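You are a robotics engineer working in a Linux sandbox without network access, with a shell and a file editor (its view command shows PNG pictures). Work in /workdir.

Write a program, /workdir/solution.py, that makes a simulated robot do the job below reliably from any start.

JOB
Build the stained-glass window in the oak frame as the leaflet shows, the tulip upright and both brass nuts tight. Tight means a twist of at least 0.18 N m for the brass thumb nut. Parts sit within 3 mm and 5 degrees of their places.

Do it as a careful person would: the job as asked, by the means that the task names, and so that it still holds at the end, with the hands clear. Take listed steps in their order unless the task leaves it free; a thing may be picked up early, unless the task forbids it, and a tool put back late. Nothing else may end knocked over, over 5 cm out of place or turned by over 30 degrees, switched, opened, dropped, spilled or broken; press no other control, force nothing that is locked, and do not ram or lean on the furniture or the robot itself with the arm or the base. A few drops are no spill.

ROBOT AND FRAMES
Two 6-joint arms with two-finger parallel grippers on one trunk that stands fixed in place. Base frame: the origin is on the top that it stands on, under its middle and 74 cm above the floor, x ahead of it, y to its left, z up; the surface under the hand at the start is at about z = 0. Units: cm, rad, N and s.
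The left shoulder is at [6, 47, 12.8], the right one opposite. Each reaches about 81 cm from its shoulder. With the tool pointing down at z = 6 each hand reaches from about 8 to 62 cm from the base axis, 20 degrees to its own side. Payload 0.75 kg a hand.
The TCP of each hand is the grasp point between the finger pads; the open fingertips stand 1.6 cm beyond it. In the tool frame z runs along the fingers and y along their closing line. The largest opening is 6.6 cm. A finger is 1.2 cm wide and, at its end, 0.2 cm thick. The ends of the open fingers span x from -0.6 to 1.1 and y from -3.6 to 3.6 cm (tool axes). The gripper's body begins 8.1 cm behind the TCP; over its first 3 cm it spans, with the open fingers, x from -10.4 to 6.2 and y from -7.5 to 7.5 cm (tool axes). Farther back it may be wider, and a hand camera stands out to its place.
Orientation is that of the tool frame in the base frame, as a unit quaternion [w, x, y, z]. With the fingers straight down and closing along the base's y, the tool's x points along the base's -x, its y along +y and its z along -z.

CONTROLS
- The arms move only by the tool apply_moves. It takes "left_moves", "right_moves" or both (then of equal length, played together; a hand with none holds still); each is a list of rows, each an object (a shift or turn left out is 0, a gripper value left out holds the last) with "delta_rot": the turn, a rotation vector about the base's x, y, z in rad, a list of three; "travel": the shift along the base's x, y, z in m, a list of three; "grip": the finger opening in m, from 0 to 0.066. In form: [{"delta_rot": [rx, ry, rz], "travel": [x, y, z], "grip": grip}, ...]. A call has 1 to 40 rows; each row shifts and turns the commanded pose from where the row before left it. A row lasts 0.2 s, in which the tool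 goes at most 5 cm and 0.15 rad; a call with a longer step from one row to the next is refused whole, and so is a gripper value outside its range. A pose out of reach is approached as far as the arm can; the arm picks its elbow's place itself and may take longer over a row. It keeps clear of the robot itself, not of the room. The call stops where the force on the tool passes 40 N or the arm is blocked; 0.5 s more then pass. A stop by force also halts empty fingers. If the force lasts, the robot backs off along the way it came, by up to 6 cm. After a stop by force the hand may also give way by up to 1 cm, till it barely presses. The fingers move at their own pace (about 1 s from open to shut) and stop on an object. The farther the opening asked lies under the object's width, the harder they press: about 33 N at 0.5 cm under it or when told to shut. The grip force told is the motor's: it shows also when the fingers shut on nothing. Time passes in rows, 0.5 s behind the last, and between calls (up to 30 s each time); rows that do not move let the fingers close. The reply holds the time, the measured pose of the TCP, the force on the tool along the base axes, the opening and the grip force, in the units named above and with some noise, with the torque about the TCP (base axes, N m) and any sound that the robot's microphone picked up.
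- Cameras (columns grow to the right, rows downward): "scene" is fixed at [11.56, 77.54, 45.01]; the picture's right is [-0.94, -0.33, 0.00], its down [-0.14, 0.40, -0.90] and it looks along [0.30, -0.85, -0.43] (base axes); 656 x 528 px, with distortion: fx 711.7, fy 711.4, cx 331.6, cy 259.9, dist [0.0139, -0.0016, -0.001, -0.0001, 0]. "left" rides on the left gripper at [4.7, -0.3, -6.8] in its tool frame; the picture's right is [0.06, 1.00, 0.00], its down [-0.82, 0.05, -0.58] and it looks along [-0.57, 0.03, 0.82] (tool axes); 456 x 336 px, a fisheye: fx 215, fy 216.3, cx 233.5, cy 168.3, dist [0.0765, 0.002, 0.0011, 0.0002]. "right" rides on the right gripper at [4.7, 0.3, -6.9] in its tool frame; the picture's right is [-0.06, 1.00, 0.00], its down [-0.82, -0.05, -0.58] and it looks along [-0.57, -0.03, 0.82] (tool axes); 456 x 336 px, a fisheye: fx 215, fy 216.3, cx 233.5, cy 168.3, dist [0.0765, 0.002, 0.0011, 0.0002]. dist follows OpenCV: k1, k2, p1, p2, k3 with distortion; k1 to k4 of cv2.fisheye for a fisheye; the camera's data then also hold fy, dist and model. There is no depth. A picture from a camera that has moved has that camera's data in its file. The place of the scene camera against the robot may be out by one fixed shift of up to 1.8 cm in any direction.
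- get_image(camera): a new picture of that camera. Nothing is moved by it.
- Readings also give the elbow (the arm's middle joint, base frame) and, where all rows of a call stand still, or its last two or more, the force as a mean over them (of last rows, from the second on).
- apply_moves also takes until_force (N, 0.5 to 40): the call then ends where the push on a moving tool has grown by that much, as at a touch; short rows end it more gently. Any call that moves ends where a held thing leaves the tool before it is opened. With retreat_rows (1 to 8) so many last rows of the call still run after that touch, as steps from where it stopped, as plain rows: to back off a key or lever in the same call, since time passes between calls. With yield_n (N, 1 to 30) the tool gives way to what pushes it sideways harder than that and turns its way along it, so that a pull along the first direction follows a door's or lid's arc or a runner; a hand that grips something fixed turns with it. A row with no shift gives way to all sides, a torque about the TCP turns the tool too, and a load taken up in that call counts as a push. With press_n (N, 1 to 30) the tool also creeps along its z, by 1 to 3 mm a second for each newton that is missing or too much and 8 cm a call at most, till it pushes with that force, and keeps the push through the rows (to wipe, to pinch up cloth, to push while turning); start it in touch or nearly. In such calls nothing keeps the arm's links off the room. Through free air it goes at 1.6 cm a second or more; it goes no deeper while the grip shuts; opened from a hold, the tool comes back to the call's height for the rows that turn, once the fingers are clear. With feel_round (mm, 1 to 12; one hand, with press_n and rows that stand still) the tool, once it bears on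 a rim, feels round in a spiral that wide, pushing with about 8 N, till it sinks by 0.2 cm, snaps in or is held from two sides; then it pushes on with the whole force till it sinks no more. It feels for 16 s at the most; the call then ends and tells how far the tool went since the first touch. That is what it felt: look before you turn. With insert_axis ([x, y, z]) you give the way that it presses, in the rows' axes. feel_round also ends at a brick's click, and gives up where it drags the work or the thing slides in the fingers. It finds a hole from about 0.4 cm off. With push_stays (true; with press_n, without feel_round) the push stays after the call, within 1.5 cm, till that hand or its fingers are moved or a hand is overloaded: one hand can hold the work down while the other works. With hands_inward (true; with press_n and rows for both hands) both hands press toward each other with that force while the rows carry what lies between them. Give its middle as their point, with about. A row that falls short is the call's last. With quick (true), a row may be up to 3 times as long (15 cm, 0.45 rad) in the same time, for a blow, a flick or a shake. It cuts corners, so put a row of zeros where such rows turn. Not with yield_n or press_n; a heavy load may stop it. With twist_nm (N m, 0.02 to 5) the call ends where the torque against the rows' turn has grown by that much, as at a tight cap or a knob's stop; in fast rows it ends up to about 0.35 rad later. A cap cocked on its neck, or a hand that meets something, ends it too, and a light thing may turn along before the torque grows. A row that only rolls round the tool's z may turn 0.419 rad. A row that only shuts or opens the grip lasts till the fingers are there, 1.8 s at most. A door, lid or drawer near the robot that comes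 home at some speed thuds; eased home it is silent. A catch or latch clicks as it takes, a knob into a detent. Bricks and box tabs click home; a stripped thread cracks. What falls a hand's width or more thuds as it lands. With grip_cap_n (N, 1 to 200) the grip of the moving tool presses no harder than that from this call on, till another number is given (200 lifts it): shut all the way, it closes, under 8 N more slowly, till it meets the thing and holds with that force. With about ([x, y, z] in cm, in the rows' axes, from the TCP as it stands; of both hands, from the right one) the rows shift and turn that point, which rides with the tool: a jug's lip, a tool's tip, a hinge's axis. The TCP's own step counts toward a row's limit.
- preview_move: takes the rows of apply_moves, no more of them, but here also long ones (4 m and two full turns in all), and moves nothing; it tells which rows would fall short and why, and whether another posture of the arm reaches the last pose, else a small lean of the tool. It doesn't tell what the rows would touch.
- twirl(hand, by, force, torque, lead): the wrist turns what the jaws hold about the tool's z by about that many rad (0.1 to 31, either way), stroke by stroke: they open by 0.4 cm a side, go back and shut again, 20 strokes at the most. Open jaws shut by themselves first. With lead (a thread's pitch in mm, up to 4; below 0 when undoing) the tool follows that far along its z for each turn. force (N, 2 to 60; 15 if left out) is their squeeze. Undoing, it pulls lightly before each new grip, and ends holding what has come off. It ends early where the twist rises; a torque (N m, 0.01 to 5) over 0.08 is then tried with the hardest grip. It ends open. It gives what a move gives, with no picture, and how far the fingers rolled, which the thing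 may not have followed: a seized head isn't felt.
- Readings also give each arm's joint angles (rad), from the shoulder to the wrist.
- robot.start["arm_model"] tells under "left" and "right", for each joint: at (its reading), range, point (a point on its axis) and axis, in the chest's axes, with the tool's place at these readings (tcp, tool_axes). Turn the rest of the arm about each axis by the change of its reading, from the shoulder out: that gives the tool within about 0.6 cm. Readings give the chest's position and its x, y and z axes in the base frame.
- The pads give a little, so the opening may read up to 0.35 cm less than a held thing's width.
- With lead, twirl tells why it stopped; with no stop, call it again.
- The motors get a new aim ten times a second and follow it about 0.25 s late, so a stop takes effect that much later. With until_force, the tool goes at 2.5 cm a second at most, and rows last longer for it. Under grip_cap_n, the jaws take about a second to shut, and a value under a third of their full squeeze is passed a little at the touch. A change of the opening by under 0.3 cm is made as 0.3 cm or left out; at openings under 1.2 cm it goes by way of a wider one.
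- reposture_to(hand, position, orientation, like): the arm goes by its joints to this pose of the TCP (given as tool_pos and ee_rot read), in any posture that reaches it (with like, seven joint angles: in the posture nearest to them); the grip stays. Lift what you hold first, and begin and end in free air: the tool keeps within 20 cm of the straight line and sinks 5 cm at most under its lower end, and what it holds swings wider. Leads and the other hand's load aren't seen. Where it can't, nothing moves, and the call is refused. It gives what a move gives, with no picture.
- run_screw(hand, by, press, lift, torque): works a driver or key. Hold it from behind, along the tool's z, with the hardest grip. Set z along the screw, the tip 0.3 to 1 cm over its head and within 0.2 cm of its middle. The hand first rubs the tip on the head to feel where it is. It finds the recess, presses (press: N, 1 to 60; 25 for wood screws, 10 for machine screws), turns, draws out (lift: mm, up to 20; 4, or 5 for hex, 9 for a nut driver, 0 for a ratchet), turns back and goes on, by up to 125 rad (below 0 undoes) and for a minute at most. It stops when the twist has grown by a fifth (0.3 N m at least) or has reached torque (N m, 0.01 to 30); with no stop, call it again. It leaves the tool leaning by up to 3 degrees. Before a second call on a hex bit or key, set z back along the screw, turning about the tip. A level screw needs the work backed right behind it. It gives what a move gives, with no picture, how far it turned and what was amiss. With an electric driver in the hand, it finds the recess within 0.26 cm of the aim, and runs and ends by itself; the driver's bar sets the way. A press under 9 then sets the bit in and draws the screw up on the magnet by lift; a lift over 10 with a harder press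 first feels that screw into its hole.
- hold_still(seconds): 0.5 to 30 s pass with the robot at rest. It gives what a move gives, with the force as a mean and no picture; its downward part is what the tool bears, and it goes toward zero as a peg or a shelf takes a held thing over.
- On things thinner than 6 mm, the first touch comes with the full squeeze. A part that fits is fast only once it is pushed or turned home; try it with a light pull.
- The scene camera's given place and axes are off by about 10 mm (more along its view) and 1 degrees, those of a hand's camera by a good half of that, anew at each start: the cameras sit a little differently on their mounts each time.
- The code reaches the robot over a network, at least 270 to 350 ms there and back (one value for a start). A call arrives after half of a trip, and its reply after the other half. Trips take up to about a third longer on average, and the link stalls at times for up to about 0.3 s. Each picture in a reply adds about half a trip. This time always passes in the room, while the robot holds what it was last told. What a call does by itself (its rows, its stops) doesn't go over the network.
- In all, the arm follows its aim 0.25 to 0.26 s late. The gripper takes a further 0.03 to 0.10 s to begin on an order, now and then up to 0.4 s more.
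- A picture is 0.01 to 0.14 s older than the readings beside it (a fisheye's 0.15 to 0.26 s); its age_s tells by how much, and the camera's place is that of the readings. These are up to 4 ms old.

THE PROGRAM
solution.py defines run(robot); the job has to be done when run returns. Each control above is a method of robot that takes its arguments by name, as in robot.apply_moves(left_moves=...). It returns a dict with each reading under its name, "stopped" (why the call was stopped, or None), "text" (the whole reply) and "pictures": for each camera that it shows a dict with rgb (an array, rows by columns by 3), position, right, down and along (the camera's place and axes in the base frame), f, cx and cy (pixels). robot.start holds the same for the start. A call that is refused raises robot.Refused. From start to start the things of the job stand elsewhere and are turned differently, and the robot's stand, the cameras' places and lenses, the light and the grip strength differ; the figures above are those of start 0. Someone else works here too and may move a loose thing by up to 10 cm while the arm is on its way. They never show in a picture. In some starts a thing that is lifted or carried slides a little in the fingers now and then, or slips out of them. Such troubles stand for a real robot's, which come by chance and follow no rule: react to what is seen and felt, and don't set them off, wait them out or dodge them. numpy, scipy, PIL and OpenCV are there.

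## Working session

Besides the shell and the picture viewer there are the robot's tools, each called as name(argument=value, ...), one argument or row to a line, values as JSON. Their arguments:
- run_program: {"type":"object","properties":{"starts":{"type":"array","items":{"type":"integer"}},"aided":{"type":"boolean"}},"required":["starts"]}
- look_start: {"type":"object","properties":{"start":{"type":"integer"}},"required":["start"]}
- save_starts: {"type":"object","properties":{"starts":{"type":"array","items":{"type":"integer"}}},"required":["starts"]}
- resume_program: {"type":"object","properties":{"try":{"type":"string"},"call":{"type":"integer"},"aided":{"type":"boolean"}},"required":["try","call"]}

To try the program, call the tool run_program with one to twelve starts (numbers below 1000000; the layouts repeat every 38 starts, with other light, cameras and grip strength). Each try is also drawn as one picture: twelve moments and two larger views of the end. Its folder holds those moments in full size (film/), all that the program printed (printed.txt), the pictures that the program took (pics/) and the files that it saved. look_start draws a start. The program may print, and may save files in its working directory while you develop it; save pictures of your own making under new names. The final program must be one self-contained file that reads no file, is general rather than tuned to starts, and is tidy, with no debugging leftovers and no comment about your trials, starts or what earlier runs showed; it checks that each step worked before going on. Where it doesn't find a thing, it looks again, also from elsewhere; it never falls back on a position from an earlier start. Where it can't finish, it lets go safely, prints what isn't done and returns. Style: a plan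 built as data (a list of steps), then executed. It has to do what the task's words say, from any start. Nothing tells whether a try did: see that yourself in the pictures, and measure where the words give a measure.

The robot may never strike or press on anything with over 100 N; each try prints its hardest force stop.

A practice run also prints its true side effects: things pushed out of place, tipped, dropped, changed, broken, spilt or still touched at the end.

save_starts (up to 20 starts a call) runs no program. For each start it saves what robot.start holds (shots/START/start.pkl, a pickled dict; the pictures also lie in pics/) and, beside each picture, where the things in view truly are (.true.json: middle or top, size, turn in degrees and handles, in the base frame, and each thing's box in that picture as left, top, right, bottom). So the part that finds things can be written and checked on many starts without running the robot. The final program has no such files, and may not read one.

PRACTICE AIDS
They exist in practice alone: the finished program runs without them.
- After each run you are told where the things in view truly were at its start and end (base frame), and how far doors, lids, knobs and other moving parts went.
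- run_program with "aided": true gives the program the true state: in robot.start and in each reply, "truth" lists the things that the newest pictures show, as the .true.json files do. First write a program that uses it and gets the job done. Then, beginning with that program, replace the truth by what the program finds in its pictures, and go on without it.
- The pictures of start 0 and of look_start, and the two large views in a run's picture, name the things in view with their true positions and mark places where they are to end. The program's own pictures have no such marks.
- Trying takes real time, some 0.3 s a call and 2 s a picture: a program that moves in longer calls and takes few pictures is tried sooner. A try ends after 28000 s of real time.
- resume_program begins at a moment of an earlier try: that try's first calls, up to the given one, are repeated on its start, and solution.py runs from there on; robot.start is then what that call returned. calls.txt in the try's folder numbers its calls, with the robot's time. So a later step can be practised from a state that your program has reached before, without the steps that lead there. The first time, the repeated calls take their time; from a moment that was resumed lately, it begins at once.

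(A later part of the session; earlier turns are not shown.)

run_program(
  starts=[443,455,422,446,425,429,432,440,447,445,420,423],
  aided=true,
)

```text
start 443: the program ran to its end; ended at 1894 s after 688 calls; force stops 0; side effects: none; picture: runs/021_start443/film.png
truly, at the start (base frame, cm): oak frame middle [50.6, -4.3, 11.0], turned -174.0 degrees; long lead strip middle [45.2, -23.5, 10.0], turned -89.0 degrees; long lead strip middle [45.4, -29.4, 10.0], turned -89.0 degrees; short lead strip middle [32.0, -33.9, 1.4], turned 109.0 degrees; short lead strip middle [27.2, -2.1, 0.6], turned -101.0 degrees; short lead strip middle [50.6, -20.2, 0.6], turned -94.0 degrees; blue pane middle [40.2, 23.3, 4.6], turned -83.0 degrees; leaf pane middle [30.7, 30.9, 4.6], turned -83.0 degrees; blue pane middle [22.3, 29.9, 4.6], turned -83.0 degrees; amber pane middle [31.7, 22.3, 4.6], turned -83.0 degrees; tulip pane middle [23.3, 21.3, 4.6], turned -83.0 degrees; amber pane middle [39.2, 31.8, 4.6], turned -83.0 degrees; top rail middle [18.9, -12.6, 1.0], turned -7.0 degrees; brass thumb nut middle [48.8, 8.1, 1.5], turned 2.0 degrees; brass thumb nut middle [6.4, -20.6, 1.5], turned 81.0 degrees; strip board middle [35.1, -28.9, 1.9], turned -89.0 degrees
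truly, at the end (base frame, cm): oak frame middle [49.3, -6.3, 11.0], turned -166.0 degrees; long lead strip middle [46.2, -7.1, 10.0], turned 14.0 degrees; long lead strip middle [52.5, -5.6, 10.0], turned 13.0 degrees; short lead strip middle [49.4, -6.3, 11.3], turned -167.0 degrees; short lead strip middle [43.0, -7.9, 11.3], turned -167.0 degrees; short lead strip middle [55.6, -4.8, 11.3], turned 14.0 degrees; blue pane middle [55.6, -4.8, 7.2], turned -167.0 degrees; leaf pane middle [49.4, -6.3, 7.2], turned 13.0 degrees; blue pane middle [43.1, -7.8, 7.2], turned 13.0 degrees; amber pane middle [15.3, 1.7, 3.0], turned -135.0 degrees; tulip pane middle [25.4, 18.9, 4.6], turned -85.0 degrees; amber pane middle [41.7, 28.9, 4.6], turned -85.0 degrees; top rail middle [18.9, -12.6, 1.0], turned -7.0 degrees; brass thumb nut middle [48.8, 8.1, 1.5], turned 2.0 degrees; brass thumb nut middle [6.4, -20.6, 1.5], turned 81.0 degrees; burr shaft middle [41.5, 52.5, 7.5], turned -90.0 degrees
done 8 t=1894 cpu=153 ['6@420:the short strip is not seen where it was', '6@430:the short strip is not seen where it was', '7@464:no hand can bring the short strip to its place', '8@545:the amber pane jams', '8@560:the amber pane jams', '8@573:the amber pane jams', '8@587:the amber pane jams', '8@602:the amber pane jams']

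start 455: the program ran to its end; ended at 1999 s after 759 calls; force stops 0; side effects: none; picture: runs/021_start455/film.png
truly, at the start (base frame, cm): oak frame middle [13.1, 0.0, 11.0], turned -80.0 degrees; long lead strip middle [41.9, -25.1, 10.0], turned -67.0 degrees; long lead strip middle [44.2, -30.5, 10.0], turned -67.0 degrees; short lead strip middle [28.1, -43.4, 1.4], turned 31.0 degrees; short lead strip middle [45.3, -18.2, 0.6], turned -179.0 degrees; short lead strip middle [22.8, -27.4, 0.8], turned 134.0 degrees; blue pane middle [42.1, 14.1, 4.6], turned -110.0 degrees; leaf pane middle [37.0, 25.1, 4.6], turned -110.0 degrees; blue pane middle [29.1, 28.0, 4.6], turned -110.0 degrees; amber pane middle [34.1, 17.0, 4.6], turned -110.0 degrees; tulip pane middle [26.1, 19.9, 4.6], turned -110.0 degrees; amber pane middle [45.0, 22.1, 4.6], turned -110.0 degrees; top rail middle [36.8, -11.8, 1.0], turned -178.0 degrees; brass thumb nut middle [23.2, -18.7, 1.5], turned -6.0 degrees; brass thumb nut middle [26.0, -39.0, 2.3], turned 135.0 degrees; pane rack middle [35.6, 21.0, 1.0], turned -110.0 degrees
truly, at the end (base frame, cm): oak frame middle [14.1, -1.7, 11.0], turned -73.0 degrees; long lead strip middle [15.1, -4.8, 10.0], turned 107.0 degrees; long lead strip middle [13.2, 1.4, 10.0], turned 107.0 degrees; short lead strip middle [28.2, -43.4, 1.4], turned 31.0 degrees; short lead strip middle [16.0, -7.9, 11.3], turned 106.0 degrees; short lead strip middle [14.2, -1.7, 11.3], turned 107.0 degrees; blue pane middle [12.3, 4.5, 7.2], turned -73.0 degrees; leaf pane middle [14.2, -1.7, 7.2], turned 107.0 degrees; blue pane middle [16.0, -7.9, 7.2], turned 107.0 degrees; amber pane middle [34.1, 17.0, 4.6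], turned -110.0 degrees; tulip pane middle [26.1, 19.9, 4.6], turned -110.0 degrees; amber pane middle [45.0, 22.2, 4.6], turned -110.0 degrees; top rail middle [36.8, -11.8, 1.0], turned -178.0 degrees; brass thumb nut middle [23.2, -18.7, 1.5], turned -6.0 degrees; brass thumb nut middle [26.1, -39.0, 2.3], turned 135.0 degrees; burr shaft middle [41.5, 47.5, 7.5], turned -90.0 degrees
done 7 t=1999 cpu=122 ['1@337:the long strip does not go in', '1@448:the long strip does not go in', '6@688:the short strip is not seen where it was', '7@719:no hand can bring the short strip to its place', '7@726:no hand can bring the short strip to its place', '7@730:no hand can bring the short strip to its place', '7@734:no hand can bring the short strip to its place', '7@738:no hand can bring the short strip to its place']

start 422: the program ran to its end; ended at 1176 s after 427 calls; force stops 1, the hardest at 40 N; side effects: none; picture: runs/021_start422/film.png
truly, at the start (base frame, cm): oak frame middle [33.2, -3.3, 11.0], turned 89.0 degrees; long lead strip middle [38.2, -28.7, 10.0], turned -93.0 degrees; long lead strip middle [37.9, -34.6, 10.0], turned -93.0 degrees; short lead strip middle [46.6, -11.1, 0.6], turned -53.0 degrees; short lead strip middle [33.7, -32.7, 1.4], turned 118.0 degrees; short lead strip middle [18.3, -23.9, 0.5], turned 178.0 degrees; blue pane middle [40.7, 19.9, 4.6], turned -81.0 degrees; leaf pane middle [30.9, 27.0, 4.6], turned -81.0 degrees; blue pane middle [22.5, 25.7, 4.6], turned -81.0 degrees; amber pane middle [32.3, 18.5, 4.6], turned -81.0 degrees; tulip pane middle [23.9, 17.2, 4.6], turned -81.0 degrees; amber pane middle [39.3, 28.4, 4.6], turned -81.0 degrees; top rail middle [24.5, -47.9, 1.4],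 turned 52.0 degrees; brass thumb nut middle [19.4, -15.4, 1.5], turned -87.0 degrees; brass thumb nut middle [45.7, -0.2, 1.5], turned -47.0 degrees; pane rack middle [31.6, 22.8, 1.0], turned -81.0 degrees
truly, at the end (base frame, cm): oak frame middle [33.2, -3.2, 11.0], turned 89.0 degrees; long lead strip middle [33.1, -6.4, 10.0], turned 89.0 degrees; long lead strip middle [33.2, 0.0, 10.0], turned 89.0 degrees; short lead strip middle [46.6, -11.1, 0.6], turned -53.0 degrees; short lead strip middle [33.7, -32.7, 1.4], turned 118.0 degrees; short lead strip middle [18.3, -23.9, 0.5], turned 178.0 degrees; blue pane middle [39.8, 23.7, 4.6], turned -76.0 degrees; leaf pane middle [33.2, -3.2, 7.2], turned 89.0 degrees; blue pane middle [33.0, -9.7, 7.2], turned 89.0 degrees; amber pane middle [31.8, 20.6, 4.6], turned -76.0 degrees; tulip pane middle [23.5, 18.5, 4.6], turned -76.0 degrees; amber pane middle [38.0, 30.9, 4.6], turned -76.0 degrees; top rail middle [24.5, -47.9, 1.4], turned 52.0 degrees; brass thumb nut middle [19.4, -15.4, 1.5], turned -87.0 degrees; brass thumb nut middle [45.7, -0.2, 1.5], turned -47.0 degrees; burr shaft middle [41.5, 47.5, 7.5], turned -90.0 degrees
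done 4 t=1176 cpu=104 ['4@253:the blue pane has slipped out of the fingers', '4@267:the fingers missed the blue pane', '4@271:no hand can bring the blue pane to its place', '4@324:no hand can bring the blue pane to its place', '4@329:no hand can bring the blue pane to its place', '4@362:the blue pane is not seen where it was', '4@376:the fingers do not get round the blue pane', '4@392:the fingers missed the blue pane']

start 446: the program ran to its end; ended at 2186 s after 782 calls; force stops 0; side effects: none; picture: runs/021_start446/film.png
truly, at the start (base frame, cm): oak frame middle [26.3, -4.5, 11.0], turned -83.0 degrees; long lead strip middle [39.4, -27.8, 10.0], turned -70.0 degrees; long lead strip middle [41.4, -33.4, 10.0], turned -70.0 degrees; short lead strip middle [17.0, -39.0, 0.6], turned -33.0 degrees; short lead strip middle [38.7, -1.6, 0.6], turned 50.0 degrees; short lead strip middle [32.3, -26.4, 0.5], turned 30.0 degrees; blue pane middle [33.7, 24.7, 4.6], turned -60.0 degrees; leaf pane middle [22.1, 28.0, 4.6], turned -60.0 degrees; blue pane middle [14.7, 23.8, 4.6], turned -60.0 degrees; amber pane middle [26.3, 20.5, 4.6], turned -60.0 degrees; tulip pane middle [18.9, 16.3, 4.6], turned -60.0 degrees; amber pane middle [29.5, 32.2, 4.6], turned -60.0 degrees; top rail middle [41.4, -38.3, 1.8], turned 14.0 degrees; brass thumb nut middle [11.9, -9.4, 1.5], turned 105.0 degrees; brass thumb nut middle [42.0, -8.4, 1.5], turned -133.0 degrees; strip board middle [31.6, -36.3, 1.9], turned -70.0 degrees
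truly, at the end (base frame, cm): oak frame middle [26.3, -4.5, 11.0], turned -83.0 degrees; long lead strip middle [26.7, -7.7, 10.0], turned -83.0 degrees; long lead strip middle [26.0, -1.3, 10.0], turned 97.0 degrees; short lead strip middle [26.3, -4.5, 11.3], turned -83.0 degrees; short lead strip middle [27.1, -10.9, 11.3], turned 97.0 degrees; short lead strip middle [25.6, 1.9, 11.3], turned 97.0 degrees; blue pane middle [27.1, -10.9, 7.2], turned -83.0 degrees; leaf pane middle [26.3, -4.5, 7.2], turned -83.0 degrees; blue pane middle [25.6, 1.9, 7.2], turned 96.0 degrees; amber pane middle [25.5, 1.9, 15.4], turned -83.0 degrees; tulip pane middle [26.4, -4.5, 15.4], turned -83.0 degrees; amber pane middle [27.1, -10.9, 15.4], turned 97.0 degrees; top rail middle [26.3, -4.6, 19.7], turned 97.0 degrees; brass thumb nut middle [25.1, 5.9, 22.2], turned 55.0 degrees; brass thumb nut middle [27.6, -14.8, 22.2], turned 176.0 degrees; burr shaft middle [36.5, 47.5, 7.5], turned -90.0 degrees
done 14 t=2186 cpu=135 ['0@155:the long strip does not go in', '6@340:the fingers do not get round the short strip', '6@379:the short strip jams']

start 425: the program ran to its end; ended at 3010 s after 1178 calls; force stops 0; side effects: none; picture: runs/021_start425/film.png
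truly, at the start (base frame, cm): oak frame middle [25.8, -0.9, 11.0], turned -10.0 degrees; long lead strip middle [45.0, -22.8, 10.0], turned -89.0 degrees; long lead strip middle [45.0, -28.7, 10.0], turned -89.0 degrees; short lead strip middle [51.0, -13.6, 0.6], turned -127.0 degrees; short lead strip middle [43.6, -14.5, 0.6], turned -58.0 degrees; short lead strip middle [24.7, -12.9, 0.6], turned -88.0 degrees; blue pane middle [38.0, 20.7, 4.6], turned -97.0 degrees; leaf pane middle [30.6, 30.3, 4.6], turned -97.0 degrees; blue pane middle [22.2, 31.4, 4.6], turned -97.0 degrees; amber pane middle [29.5, 21.8, 4.6], turned -97.0 degrees; tulip pane middle [21.1, 22.8, 4.6], turned -97.0 degrees; amber pane middle [39.0, 29.3, 4.6], turned -97.0 degrees; top rail middle [41.4, -38.0, 1.5], turned 26.0 degrees; brass thumb nut middle [14.6, -14.5, 1.5], turned 16.0 degrees; brass thumb nut middle [48.5, -7.6, 1.5], turned -159.0 degrees; strip board middle [34.8, -28.1, 1.9], turned -89.0 degrees
truly, at the end (base frame, cm): oak frame middle [25.8, -1.8, 11.0], turned -14.0 degrees; long lead strip middle [28.9, -2.5, 10.0], turned -14.0 degrees; long lead strip middle [22.7, -1.0, 10.0], turned -14.0 degrees; short lead strip middle [32.1, -3.4, 4.4], turned 166.0 degrees; short lead strip middle [19.6, -0.3, 11.3], turned 166.0 degrees; short lead strip middle [25.9, -1.8, 11.3], turned 166.0 degrees; blue pane middle [31.5, 0.1, 3.6], turned -122.0 degrees; leaf pane middle [25.8, -1.8, 7.2], turned -14.0 degrees; blue pane middle [19.5, -0.3, 7.2], turned 167.0 degrees; amber pane middle [32.1, -3.4, 8.5], turned -14.0 degrees; tulip pane middle [25.9, -1.8, 15.4], turned -14.0 degrees; amber pane middle [19.6, -0.3, 15.4], turned 166.0 degrees; top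 rail middle [25.8, -1.8, 19.8], turned 166.0 degrees; brass thumb nut middle [15.7, 0.7, 22.2], turned 149.0 degrees; brass thumb nut middle [36.0, -4.3, 22.2], turned 37.0 degrees; burr shaft middle [41.5, 52.5, 7.5], turned -90.0 degrees
done 13 t=3010 cpu=155 ['TIMEOUT', '5@453:the short strip does not go in', '12@848:the fingers missed the nut', '12@897:the fingers missed the nut']

start 429: the program ran to its end; ended at 2208 s after 849 calls; force stops 0; side effects: none; picture: runs/021_start429/film.png
truly, at the start (base frame, cm): oak frame middle [33.5, 0.2, 11.0], turned 175.0 degrees; long lead strip middle [48.7, -23.9, 10.0], turned -88.0 degrees; long lead strip middle [48.8, -29.8, 10.0], turned -88.0 degrees; short lead strip middle [37.4, -30.9, 1.4], turned -15.0 degrees; short lead strip middle [15.9, -21.1, 0.6], turned 149.0 degrees; short lead strip middle [32.1, -44.5, 0.6], turned 152.0 degrees; blue pane middle [34.0, 17.2, 4.6], turned -108.0 degrees; leaf pane middle [28.5, 28.0, 4.6], turned -108.0 degrees; blue pane middle [20.5, 30.6, 4.6], turned -108.0 degrees; amber pane middle [25.9, 19.8, 4.6], turned -108.0 degrees; tulip pane middle [17.8, 22.4, 4.6], turned -108.0 degrees; amber pane middle [36.6, 25.3, 4.6], turned -108.0 degrees; top rail middle [38.8, -35.4, 1.8], turned 2.0 degrees; brass thumb nut middle [3.7, -18.9, 1.5], turned -142.0 degrees; brass thumb nut middle [31.9, -12.1, 1.5], turned 36.0 degrees; pane rack middle [27.2, 23.9, 1.0], turned -108.0 degrees
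truly, at the end (base frame, cm): oak frame middle [33.5, 0.3, 11.0], turned 175.0 degrees; long lead strip middle [36.7, 0.0, 10.0], turned -5.0 degrees; long lead strip middle [30.3, 0.5, 10.0], turned -5.0 degrees; short lead strip middle [27.1, 0.8, 11.3], turned -4.0 degrees; short lead strip middle [33.5, 0.3, 11.3], turned -5.0 degrees; short lead strip middle [40.0, -0.2, 11.3], turned -4.0 degrees; blue pane middle [39.9, -0.3, 7.2], turned -4.0 degrees; leaf pane middle [33.5, 0.3, 7.2], turned 175.0 degrees; blue pane middle [27.1, 0.8, 7.2], turned 175.0 degrees; amber pane middle [40.0, -0.2, 15.4], turned -5.0 degrees; tulip pane middle [33.6, 0.3, 15.4], turned -5.0 degrees; amber pane middle [27.2, 0.8, 15.4], turned -5.0 degrees; top rail middle [33.5, 0.4, 19.8], turned 175.0 degrees; brass thumb nut middle [43.9, -0.6, 22.4], turned 108.0 degrees; brass thumb nut middle [23.1, 1.1, 22.2], turned 10.0 degrees; burr shaft middle [41.5, 47.5, 7.5], turned -90.0 degrees
done 14 t=2208 cpu=115 []

start 432: the program ran to its end; ended at 412 s after 152 calls; force stops 0; side effects: none; picture: runs/021_start432/film.png
truly, at the start (base frame, cm): oak frame middle [14.5, -19.6, 11.0], turned -137.0 degrees; long lead strip middle [43.7, -41.8, 10.0], turned -90.0 degrees; long lead strip middle [43.7, -47.7, 10.0], turned -90.0 degrees; short lead strip middle [53.6, -28.8, 0.6], turned -76.0 degrees; short lead strip middle [29.9, -59.2, 0.6], turned 134.0 degrees; short lead strip middle [43.0, -56.8, 0.6], turned 167.0 degrees; blue pane middle [41.0, -0.9, 4.6], turned -109.0 degrees; leaf pane middle [35.8, 10.0, 4.6], turned -109.0 degrees; blue pane middle [27.7, 12.7, 4.6], turned -109.0 degrees; amber pane middle [33.0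, 1.9, 4.6], turned -109.0 degrees; tulip pane middle [24.9, 4.6, 4.6], turned -109.0 degrees; amber pane middle [43.8, 7.2, 4.6], turned -109.0 degrees; top rail middle [49.1, -36.7, 1.0], turned -3.0 degrees; brass thumb nut middle [37.6, -21.5, 1.5], turned 65.0 degrees; brass thumb nut middle [31.6, -53.3, 2.3], turned 61.0 degrees; wooden grip middle [35.5, 47.0, 1.8], turned -90.0 degrees
truly, at the end (base frame, cm): oak frame middle [14.5, -19.6, 11.0], turned -137.0 degrees; long lead strip middle [5.2, -15.1, 2.6], turned 47.0 degrees; long lead strip middle [12.1, -21.8, 10.0], turned -137.0 degrees; short lead strip middle [53.6, -28.8, 0.6], turned -76.0 degrees; short lead strip middle [29.9, -59.2, 0.6], turned 134.0 degrees; short lead strip middle [43.0, -56.8, 0.6], turned 167.0 degrees; blue pane middle [41.0, -0.9, 4.6], turned -109.0 degrees; leaf pane middle [35.8, 10.0, 4.6], turned -109.0 degrees; blue pane middle [27.7, 12.7, 4.6], turned -109.0 degrees; amber pane middle [33.0, 1.9, 4.6], turned -109.0 degrees; tulip pane middle [24.9, 4.6, 4.6], turned -109.0 degrees; amber pane middle [43.8, 7.2, 4.6], turned -109.0 degrees; top rail middle [49.1, -36.7, 1.0], turned -3.0 degrees; brass thumb nut middle [37.6, -21.5, 1.5], turned 65.0 degrees; brass thumb nut middle [31.6, -53.3, 2.3], turned 61.0 degrees; burr shaft middle [41.5, 32.5, 7.5], turned -90.0 degrees
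done 1 t=412 cpu=66 ['0@84:the long strip is not seen in its place', '1@113:no hand can bring the long strip to its place', '1@119:no hand can bring the long strip to its place', '1@123:no hand can bring the long strip to its place', '1@127:no hand can bring the long strip to its place', '1@131:no hand can bring the long strip to its place', '1@135:no hand can bring the long strip to its place', '1@139:no hand can bring the long strip to its place']

start 440: the program ran to its end; ended at 1892 s after 696 calls; force stops 0; side effects: none; picture: runs/021_start440/film.png
truly, at the start (base frame, cm): oak frame middle [32.0, 1.6, 11.0], turned -173.0 degrees; long lead strip middle [48.4, -25.8, 10.0], turned -94.0 degrees; long lead strip middle [47.9, -31.7, 10.0], turned -94.0 degrees; short lead strip middle [25.4, -12.3, 0.6], turned -20.0 degrees; short lead strip middle [49.6, -16.6, 0.6], turned -171.0 degrees; short lead strip middle [16.9, -25.3, 0.6], turned 63.0 degrees; blue pane middle [39.3, 16.2, 4.6], turned -84.0 degrees; leaf pane middle [30.0, 23.8, 4.6], turned -84.0 degrees; blue pane middle [21.5, 22.9, 4.6], turned -84.0 degrees; amber pane middle [30.9, 15.2, 4.6], turned -84.0 degrees; tulip pane middle [22.5, 14.3, 4.6], turned -84.0 degrees; amber pane middle [38.4, 24.7, 4.6], turned -84.0 degrees; top rail middle [37.9, -43.8, 1.4], turned -139.0 degrees; brass thumb nut middle [54.0, -1.7, 1.5], turned -139.0 degrees; brass thumb nut middle [32.5, -12.9, 1.5], turned -56.0 degrees; pane rack middle [30.4, 19.5, 1.0], turned -84.0 degrees
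truly, at the end (base frame, cm): oak frame middle [37.0, 0.0, 11.0], turned -151.0 degrees; long lead strip middle [34.2, -1.5, 10.0], turned 30.0 degrees; long lead strip middle [39.8, 1.6, 10.0], turned 29.0 degrees; short lead strip middle [37.0, 0.0, 11.3], turned -151.0 degrees; short lead strip middle [31.3, -3.1, 11.3], turned -151.0 degrees; short lead strip middle [42.6, 3.2, 11.3], turned -152.0 degrees; blue pane middle [42.6, 3.2, 7.2], turned -151.0 degrees; leaf pane middle [37.0, 0.0, 7.2], turned 29.0 degrees; blue pane middle [31.3, -3.1, 7.2], turned 29.0 degrees; amber pane middle [31.4, -3.1, 15.4], turned -151.0 degrees; tulip pane middle [37.0, 0.0, 15.4], turned -150.0 degrees; amber pane middle [38.4, 24.7, 4.6], turned -84.0 degrees; top rail middle [37.9, -43.8, 1.4], turned -139.0 degrees; brass thumb nut middle [54.0, -1.7, 1.5], turned -139.0 degrees; burr shaft middle [41.5, 52.5, 7.5], turned -90.0 degrees; crank middle [29.2, 52.5, 3.0], turned 0.0 degrees
done 10 t=1892 cpu=162 ['6@407:the short strip is not seen where it was', '6@445:the short strip jams', '7@540:the short strip jams', '7@582:the short strip jams', '10@681:the right arm is stopped on its way', '10@681:the right arm finds no way', '10@681:the right arm finds no way', '10@681:the right arm finds no way']

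start 447: the program ran to its end; ended at 1972 s after 716 calls; force stops 0; side effects: none; picture: runs/021_start447/film.png
truly, at the start (base frame, cm): oak frame middle [19.9, -4.3, 11.0], turned -118.0 degrees; long lead strip middle [40.9, -24.7, 10.0], turned -90.0 degrees; long lead strip middle [41.0, -30.6, 10.0], turned -90.0 degrees; short lead strip middle [47.2, -37.4, 0.6], turned -114.0 degrees; short lead strip middle [28.5, -30.0, 1.4], turned -161.0 degrees; short lead strip middle [30.4, -44.8, 0.6], turned 65.0 degrees; blue pane middle [31.1, 20.7, 4.6], turned -84.0 degrees; leaf pane middle [21.8, 28.4, 4.6], turned -84.0 degrees; blue pane middle [13.3, 27.6, 4.6], turned -84.0 degrees; amber pane middle [22.6, 19.9, 4.6], turned -84.0 degrees; tulip pane middle [14.2, 19.0, 4.6], turned -84.0 degrees; amber pane middle [30.3, 29.2, 4.6], turned -84.0 degrees; top rail middle [30.7, -35.9, 1.8], turned 0.0 degrees; brass thumb nut middle [38.4, -14.6, 1.5], turned -117.0 degrees; brass thumb nut middle [-0.4, -26.0, 1.5], turned 41.0 degrees; window leaflet middle [50.8, 16.1, 13.3], turned -105.0 degrees
truly, at the end (base frame, cm): oak frame middle [19.9, -4.3, 11.0], turned -118.0 degrees; long lead strip middle [18.4, -7.1, 10.0], turned 62.0 degrees; long lead strip middle [21.4, -1.4, 10.0], turned 62.0 degrees; short lead strip middle [16.8, -9.9, 11.3], turned -118.0 degrees; short lead strip middle [22.9, 1.4, 11.3], turned 62.0 degrees; short lead strip middle [19.9, -4.3, 11.3], turned 62.0 degrees; blue pane middle [16.9, -9.9, 7.2], turned -118.0 degrees; leaf pane middle [19.9, -4.3, 7.2], turned 62.0 degrees; blue pane middle [22.9, 1.4, 7.2], turned -118.0 degrees; amber pane middle [16.8, -9.9, 15.4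], turned -118.0 degrees; tulip pane middle [19.9, -4.3, 15.4], turned -118.0 degrees; amber pane middle [23.0, 1.4, 15.4], turned -118.0 degrees; top rail middle [20.0, -4.2, 19.7], turned 62.0 degrees; brass thumb nut middle [15.0, -13.5, 22.2], turned 140.0 degrees; brass thumb nut middle [24.9, 4.9, 22.2], turned -96.0 degrees; burr shaft middle [36.5, 47.5, 7.5], turned -90.0 degrees
done 14 t=1972 cpu=124 ['4@206:the blue pane jams', '6@268:the short strip is not seen where it was']

start 445: the program ran to its end; ended at 2522 s after 885 calls; force stops 0; side effects: none; picture: runs/021_start445/film.png
truly, at the start (base frame, cm): oak frame middle [33.9, 0.4, 11.0], turned -166.0 degrees; long lead strip middle [43.6, -20.5, 10.0], turned -87.0 degrees; long lead strip middle [43.9, -26.4, 10.0], turned -87.0 degrees; short lead strip middle [14.2, 1.9, 0.6], turned -138.0 degrees; short lead strip middle [24.7, -27.2, 1.4], turned 45.0 degrees; short lead strip middle [33.2, -13.2, 0.6], turned -151.0 degrees; blue pane middle [44.4, 17.0, 4.6], turned -102.0 degrees; leaf pane middle [37.9, 27.2, 4.6], turned -102.0 degrees; blue pane middle [29.6, 29.0, 4.6], turned -102.0 degrees; amber pane middle [36.1, 18.8, 4.6], turned -102.0 degrees; tulip pane middle [27.8, 20.6, 4.6], turned -102.0 degrees; amber pane middle [46.2, 25.4, 4.6], turned -102.0 degrees; top rail middle [43.5, -39.3, 1.0], turned -170.0 degrees; brass thumb nut middle [6.9, -13.7, 1.5], turned -43.0 degrees; brass thumb nut middle [54.0, -4.5, 1.5], turned -47.0 degrees; pane rack middle [37.0, 23.0, 1.0], turned -102.0 degrees
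truly, at the end (base frame, cm): oak frame middle [33.9, 0.4, 11.0], turned -166.0 degrees; long lead strip middle [30.8, -0.4, 10.0], turned 14.0 degrees; long lead strip middle [37.0, 1.2, 10.0], turned 14.0 degrees; short lead strip middle [27.8, -1.2, 11.3], turned 14.0 degrees; short lead strip middle [40.2, 1.9, 11.3], turned -166.0 degrees; short lead strip middle [33.9, 0.4, 11.3], turned 14.0 degrees; blue pane middle [40.2, 1.9, 7.2], turned -166.0 degrees; leaf pane middle [33.9, 0.4, 7.2], turned 14.0 degrees; blue pane middle [27.7, -1.2, 7.2], turned 14.0 degrees; amber pane middle [27.8, -1.2, 15.4], turned -165.0 degrees; tulip pane middle [33.9, 0.4, 15.4], turned -166.0 degrees; amber pane middle [40.1, 1.9, 15.4], turned 14.0 degrees; top rail middle [33.9, 0.5, 19.8], turned 14.0 degrees; brass thumb nut middle [5.8, -9.6, 1.0], turned 79.0 degrees; brass thumb nut middle [23.8, -2.1, 22.2], turned 55.0 degrees; burr shaft middle [41.5, 52.5, 7.5], turned -90.0 degrees
done 13 t=2522 cpu=178 ['13@765:the brass nut has slipped out of the fingers', '13@777:the brass nut is not seen where it was', '13@790:the brass nut is not seen where it was', '13@802:the brass nut is not seen where it was', '13@814:the brass nut is not seen where it was', '13@833:the fingers missed the brass nut', '13@844:the brass nut is not seen where it was', '13@857:the brass nut is not seen where it was']

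start 420: the program ran to its end; ended at 2552 s after 953 calls; force stops 0; side effects: none; picture: runs/021_start420/film.png
truly, at the start (base frame, cm): oak frame middle [37.4, 1.0, 11.0], turned 121.0 degrees; long lead strip middle [41.7, -18.6, 10.0], turned -83.0 degrees; long lead strip middle [42.4, -24.5, 10.0], turned -83.0 degrees; short lead strip middle [15.0, -7.7, 0.6], turned -133.0 degrees; short lead strip middle [15.6, 6.6, 0.6], turned -119.0 degrees; short lead strip middle [34.1, -18.9, 1.4], turned -124.0 degrees; blue pane middle [37.7, 21.4, 4.6], turned -89.0 degrees; leaf pane middle [29.0, 29.9, 4.6], turned -89.0 degrees; blue pane middle [20.5, 29.7, 4.6], turned -89.0 degrees; amber pane middle [29.2, 21.3, 4.6], turned -89.0 degrees; tulip pane middle [20.7, 21.1, 4.6], turned -89.0 degrees; amber pane middle [37.5, 30.0, 4.6], turned -89.0 degrees; top rail middle [47.3, -30.9, 1.0], turned -85.0 degrees; brass thumb nut middle [39.5, -39.6, 1.5], turned 128.0 degrees; brass thumb nut middle [14.3, -30.4, 1.5], turned 50.0 degrees; pane rack middle [29.1, 25.6, 1.0], turned -89.0 degrees
truly, at the end (base frame, cm): oak frame middle [37.4, 0.9, 11.0], turned 121.0 degrees; long lead strip middle [39.0, -1.8, 10.0], turned -59.0 degrees; long lead strip middle [35.7, 3.7, 10.0], turned -59.0 degrees; short lead strip middle [37.4, 1.0, 11.3], turned 121.0 degrees; short lead strip middle [40.7, -4.6, 11.3], turned -59.0 degrees; short lead strip middle [34.0, 6.4, 11.3], turned -59.0 degrees; blue pane middle [40.7, -4.6, 7.2], turned -59.0 degrees; leaf pane middle [37.4, 0.9, 7.2], turned -59.0 degrees; blue pane middle [34.1, 6.4, 7.2], turned -59.0 degrees; amber pane middle [40.7, -4.6, 15.4], turned -58.0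 degrees; tulip pane middle [37.4, 0.9, 15.4], turned -59.0 degrees; amber pane middle [34.0, 6.4, 15.4], turned -59.0 degrees; top rail middle [37.3, 0.8, 19.7], turned -59.0 degrees; brass thumb nut middle [42.8, -8.0, 22.2], turned 170.0 degrees; brass thumb nut middle [32.0, 9.9, 22.2], turned -63.0 degrees; burr shaft middle [41.5, 52.5, 7.5], turned -90.0 degrees
done 14 t=2552 cpu=132 ['7@383:the short strip is not seen where it was']

start 423: the program ran to its end; ended at 2445 s after 888 calls; force stops 0; side effects: none; picture: runs/021_start423/film.png
truly, at the start (base frame, cm): oak frame middle [37.0, -2.9, 11.0], turned -94.0 degrees; long lead strip middle [47.3, -27.6, 10.0], turned -95.0 degrees; long lead strip middle [46.8, -33.5, 10.0], turned -95.0 degrees; short lead strip middle [19.4, 3.6, 0.6], turned 8.0 degrees; short lead strip middle [27.2, -32.8, 1.4], turned 141.0 degrees; short lead strip middle [50.2, -0.9, 0.6], turned 125.0 degrees; blue pane middle [28.5, 19.4, 4.6], turned -109.0 degrees; leaf pane middle [23.4, 30.4, 4.6], turned -109.0 degrees; blue pane middle [15.3, 33.2, 4.6], turned -109.0 degrees; amber pane middle [20.5, 22.2, 4.6], turned -109.0 degrees; tulip pane middle [12.5, 25.1, 4.6], turned -109.0 degrees; amber pane middle [31.4, 27.5, 4.6], turned -109.0 degrees; top rail middle [33.8, -41.5, 1.4], turned -13.0 degrees; brass thumb nut middle [27.3, -12.7, 1.5], turned -150.0 degrees; brass thumb nut middle [47.0, -12.7, 1.5], turned 79.0 degrees; strip board middle [36.7, -32.0, 1.9], turned -95.0 degrees
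truly, at the end (base frame, cm): oak frame middle [36.9, -3.0, 11.0], turned -95.0 degrees; long lead strip middle [36.7, -6.1, 10.0], turned -95.0 degrees; long lead strip middle [37.2, 0.2, 10.0], turned -94.0 degrees; short lead strip middle [36.4, -9.4, 11.3], turned 86.0 degrees; short lead strip middle [37.5, 3.4, 11.3], turned -95.0 degrees; short lead strip middle [36.9, -3.0, 11.3], turned 85.0 degrees; blue pane middle [36.4, -9.4, 7.2], turned -94.0 degrees; leaf pane middle [36.9, -3.0, 7.2], turned -95.0 degrees; blue pane middle [37.5, 3.5, 7.2], turned 85.0 degrees; amber pane middle [37.5, 3.4, 15.4], turned -95.0 degrees; tulip pane middle [36.9, -3.0, 15.4], turned -95.0 degrees; amber pane middle [36.4, -9.4, 15.4], turned 86.0 degrees; top rail middle [36.9, -2.9, 19.8], turned -95.0 degrees; brass thumb nut middle [37.8, 7.5, 22.7], turned -154.0 degrees; brass thumb nut middle [36.1, -13.4, 22.2], turned -160.0 degrees; burr shaft middle [41.5, 52.5, 7.5], turned -90.0 degrees
done 14 t=2445 cpu=154 ['1@108:the long strip jams', '1@240:the long strip does not go in', '7@473:the short strip is not seen where it was', '7@484:the short strip is not seen where it was']
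```

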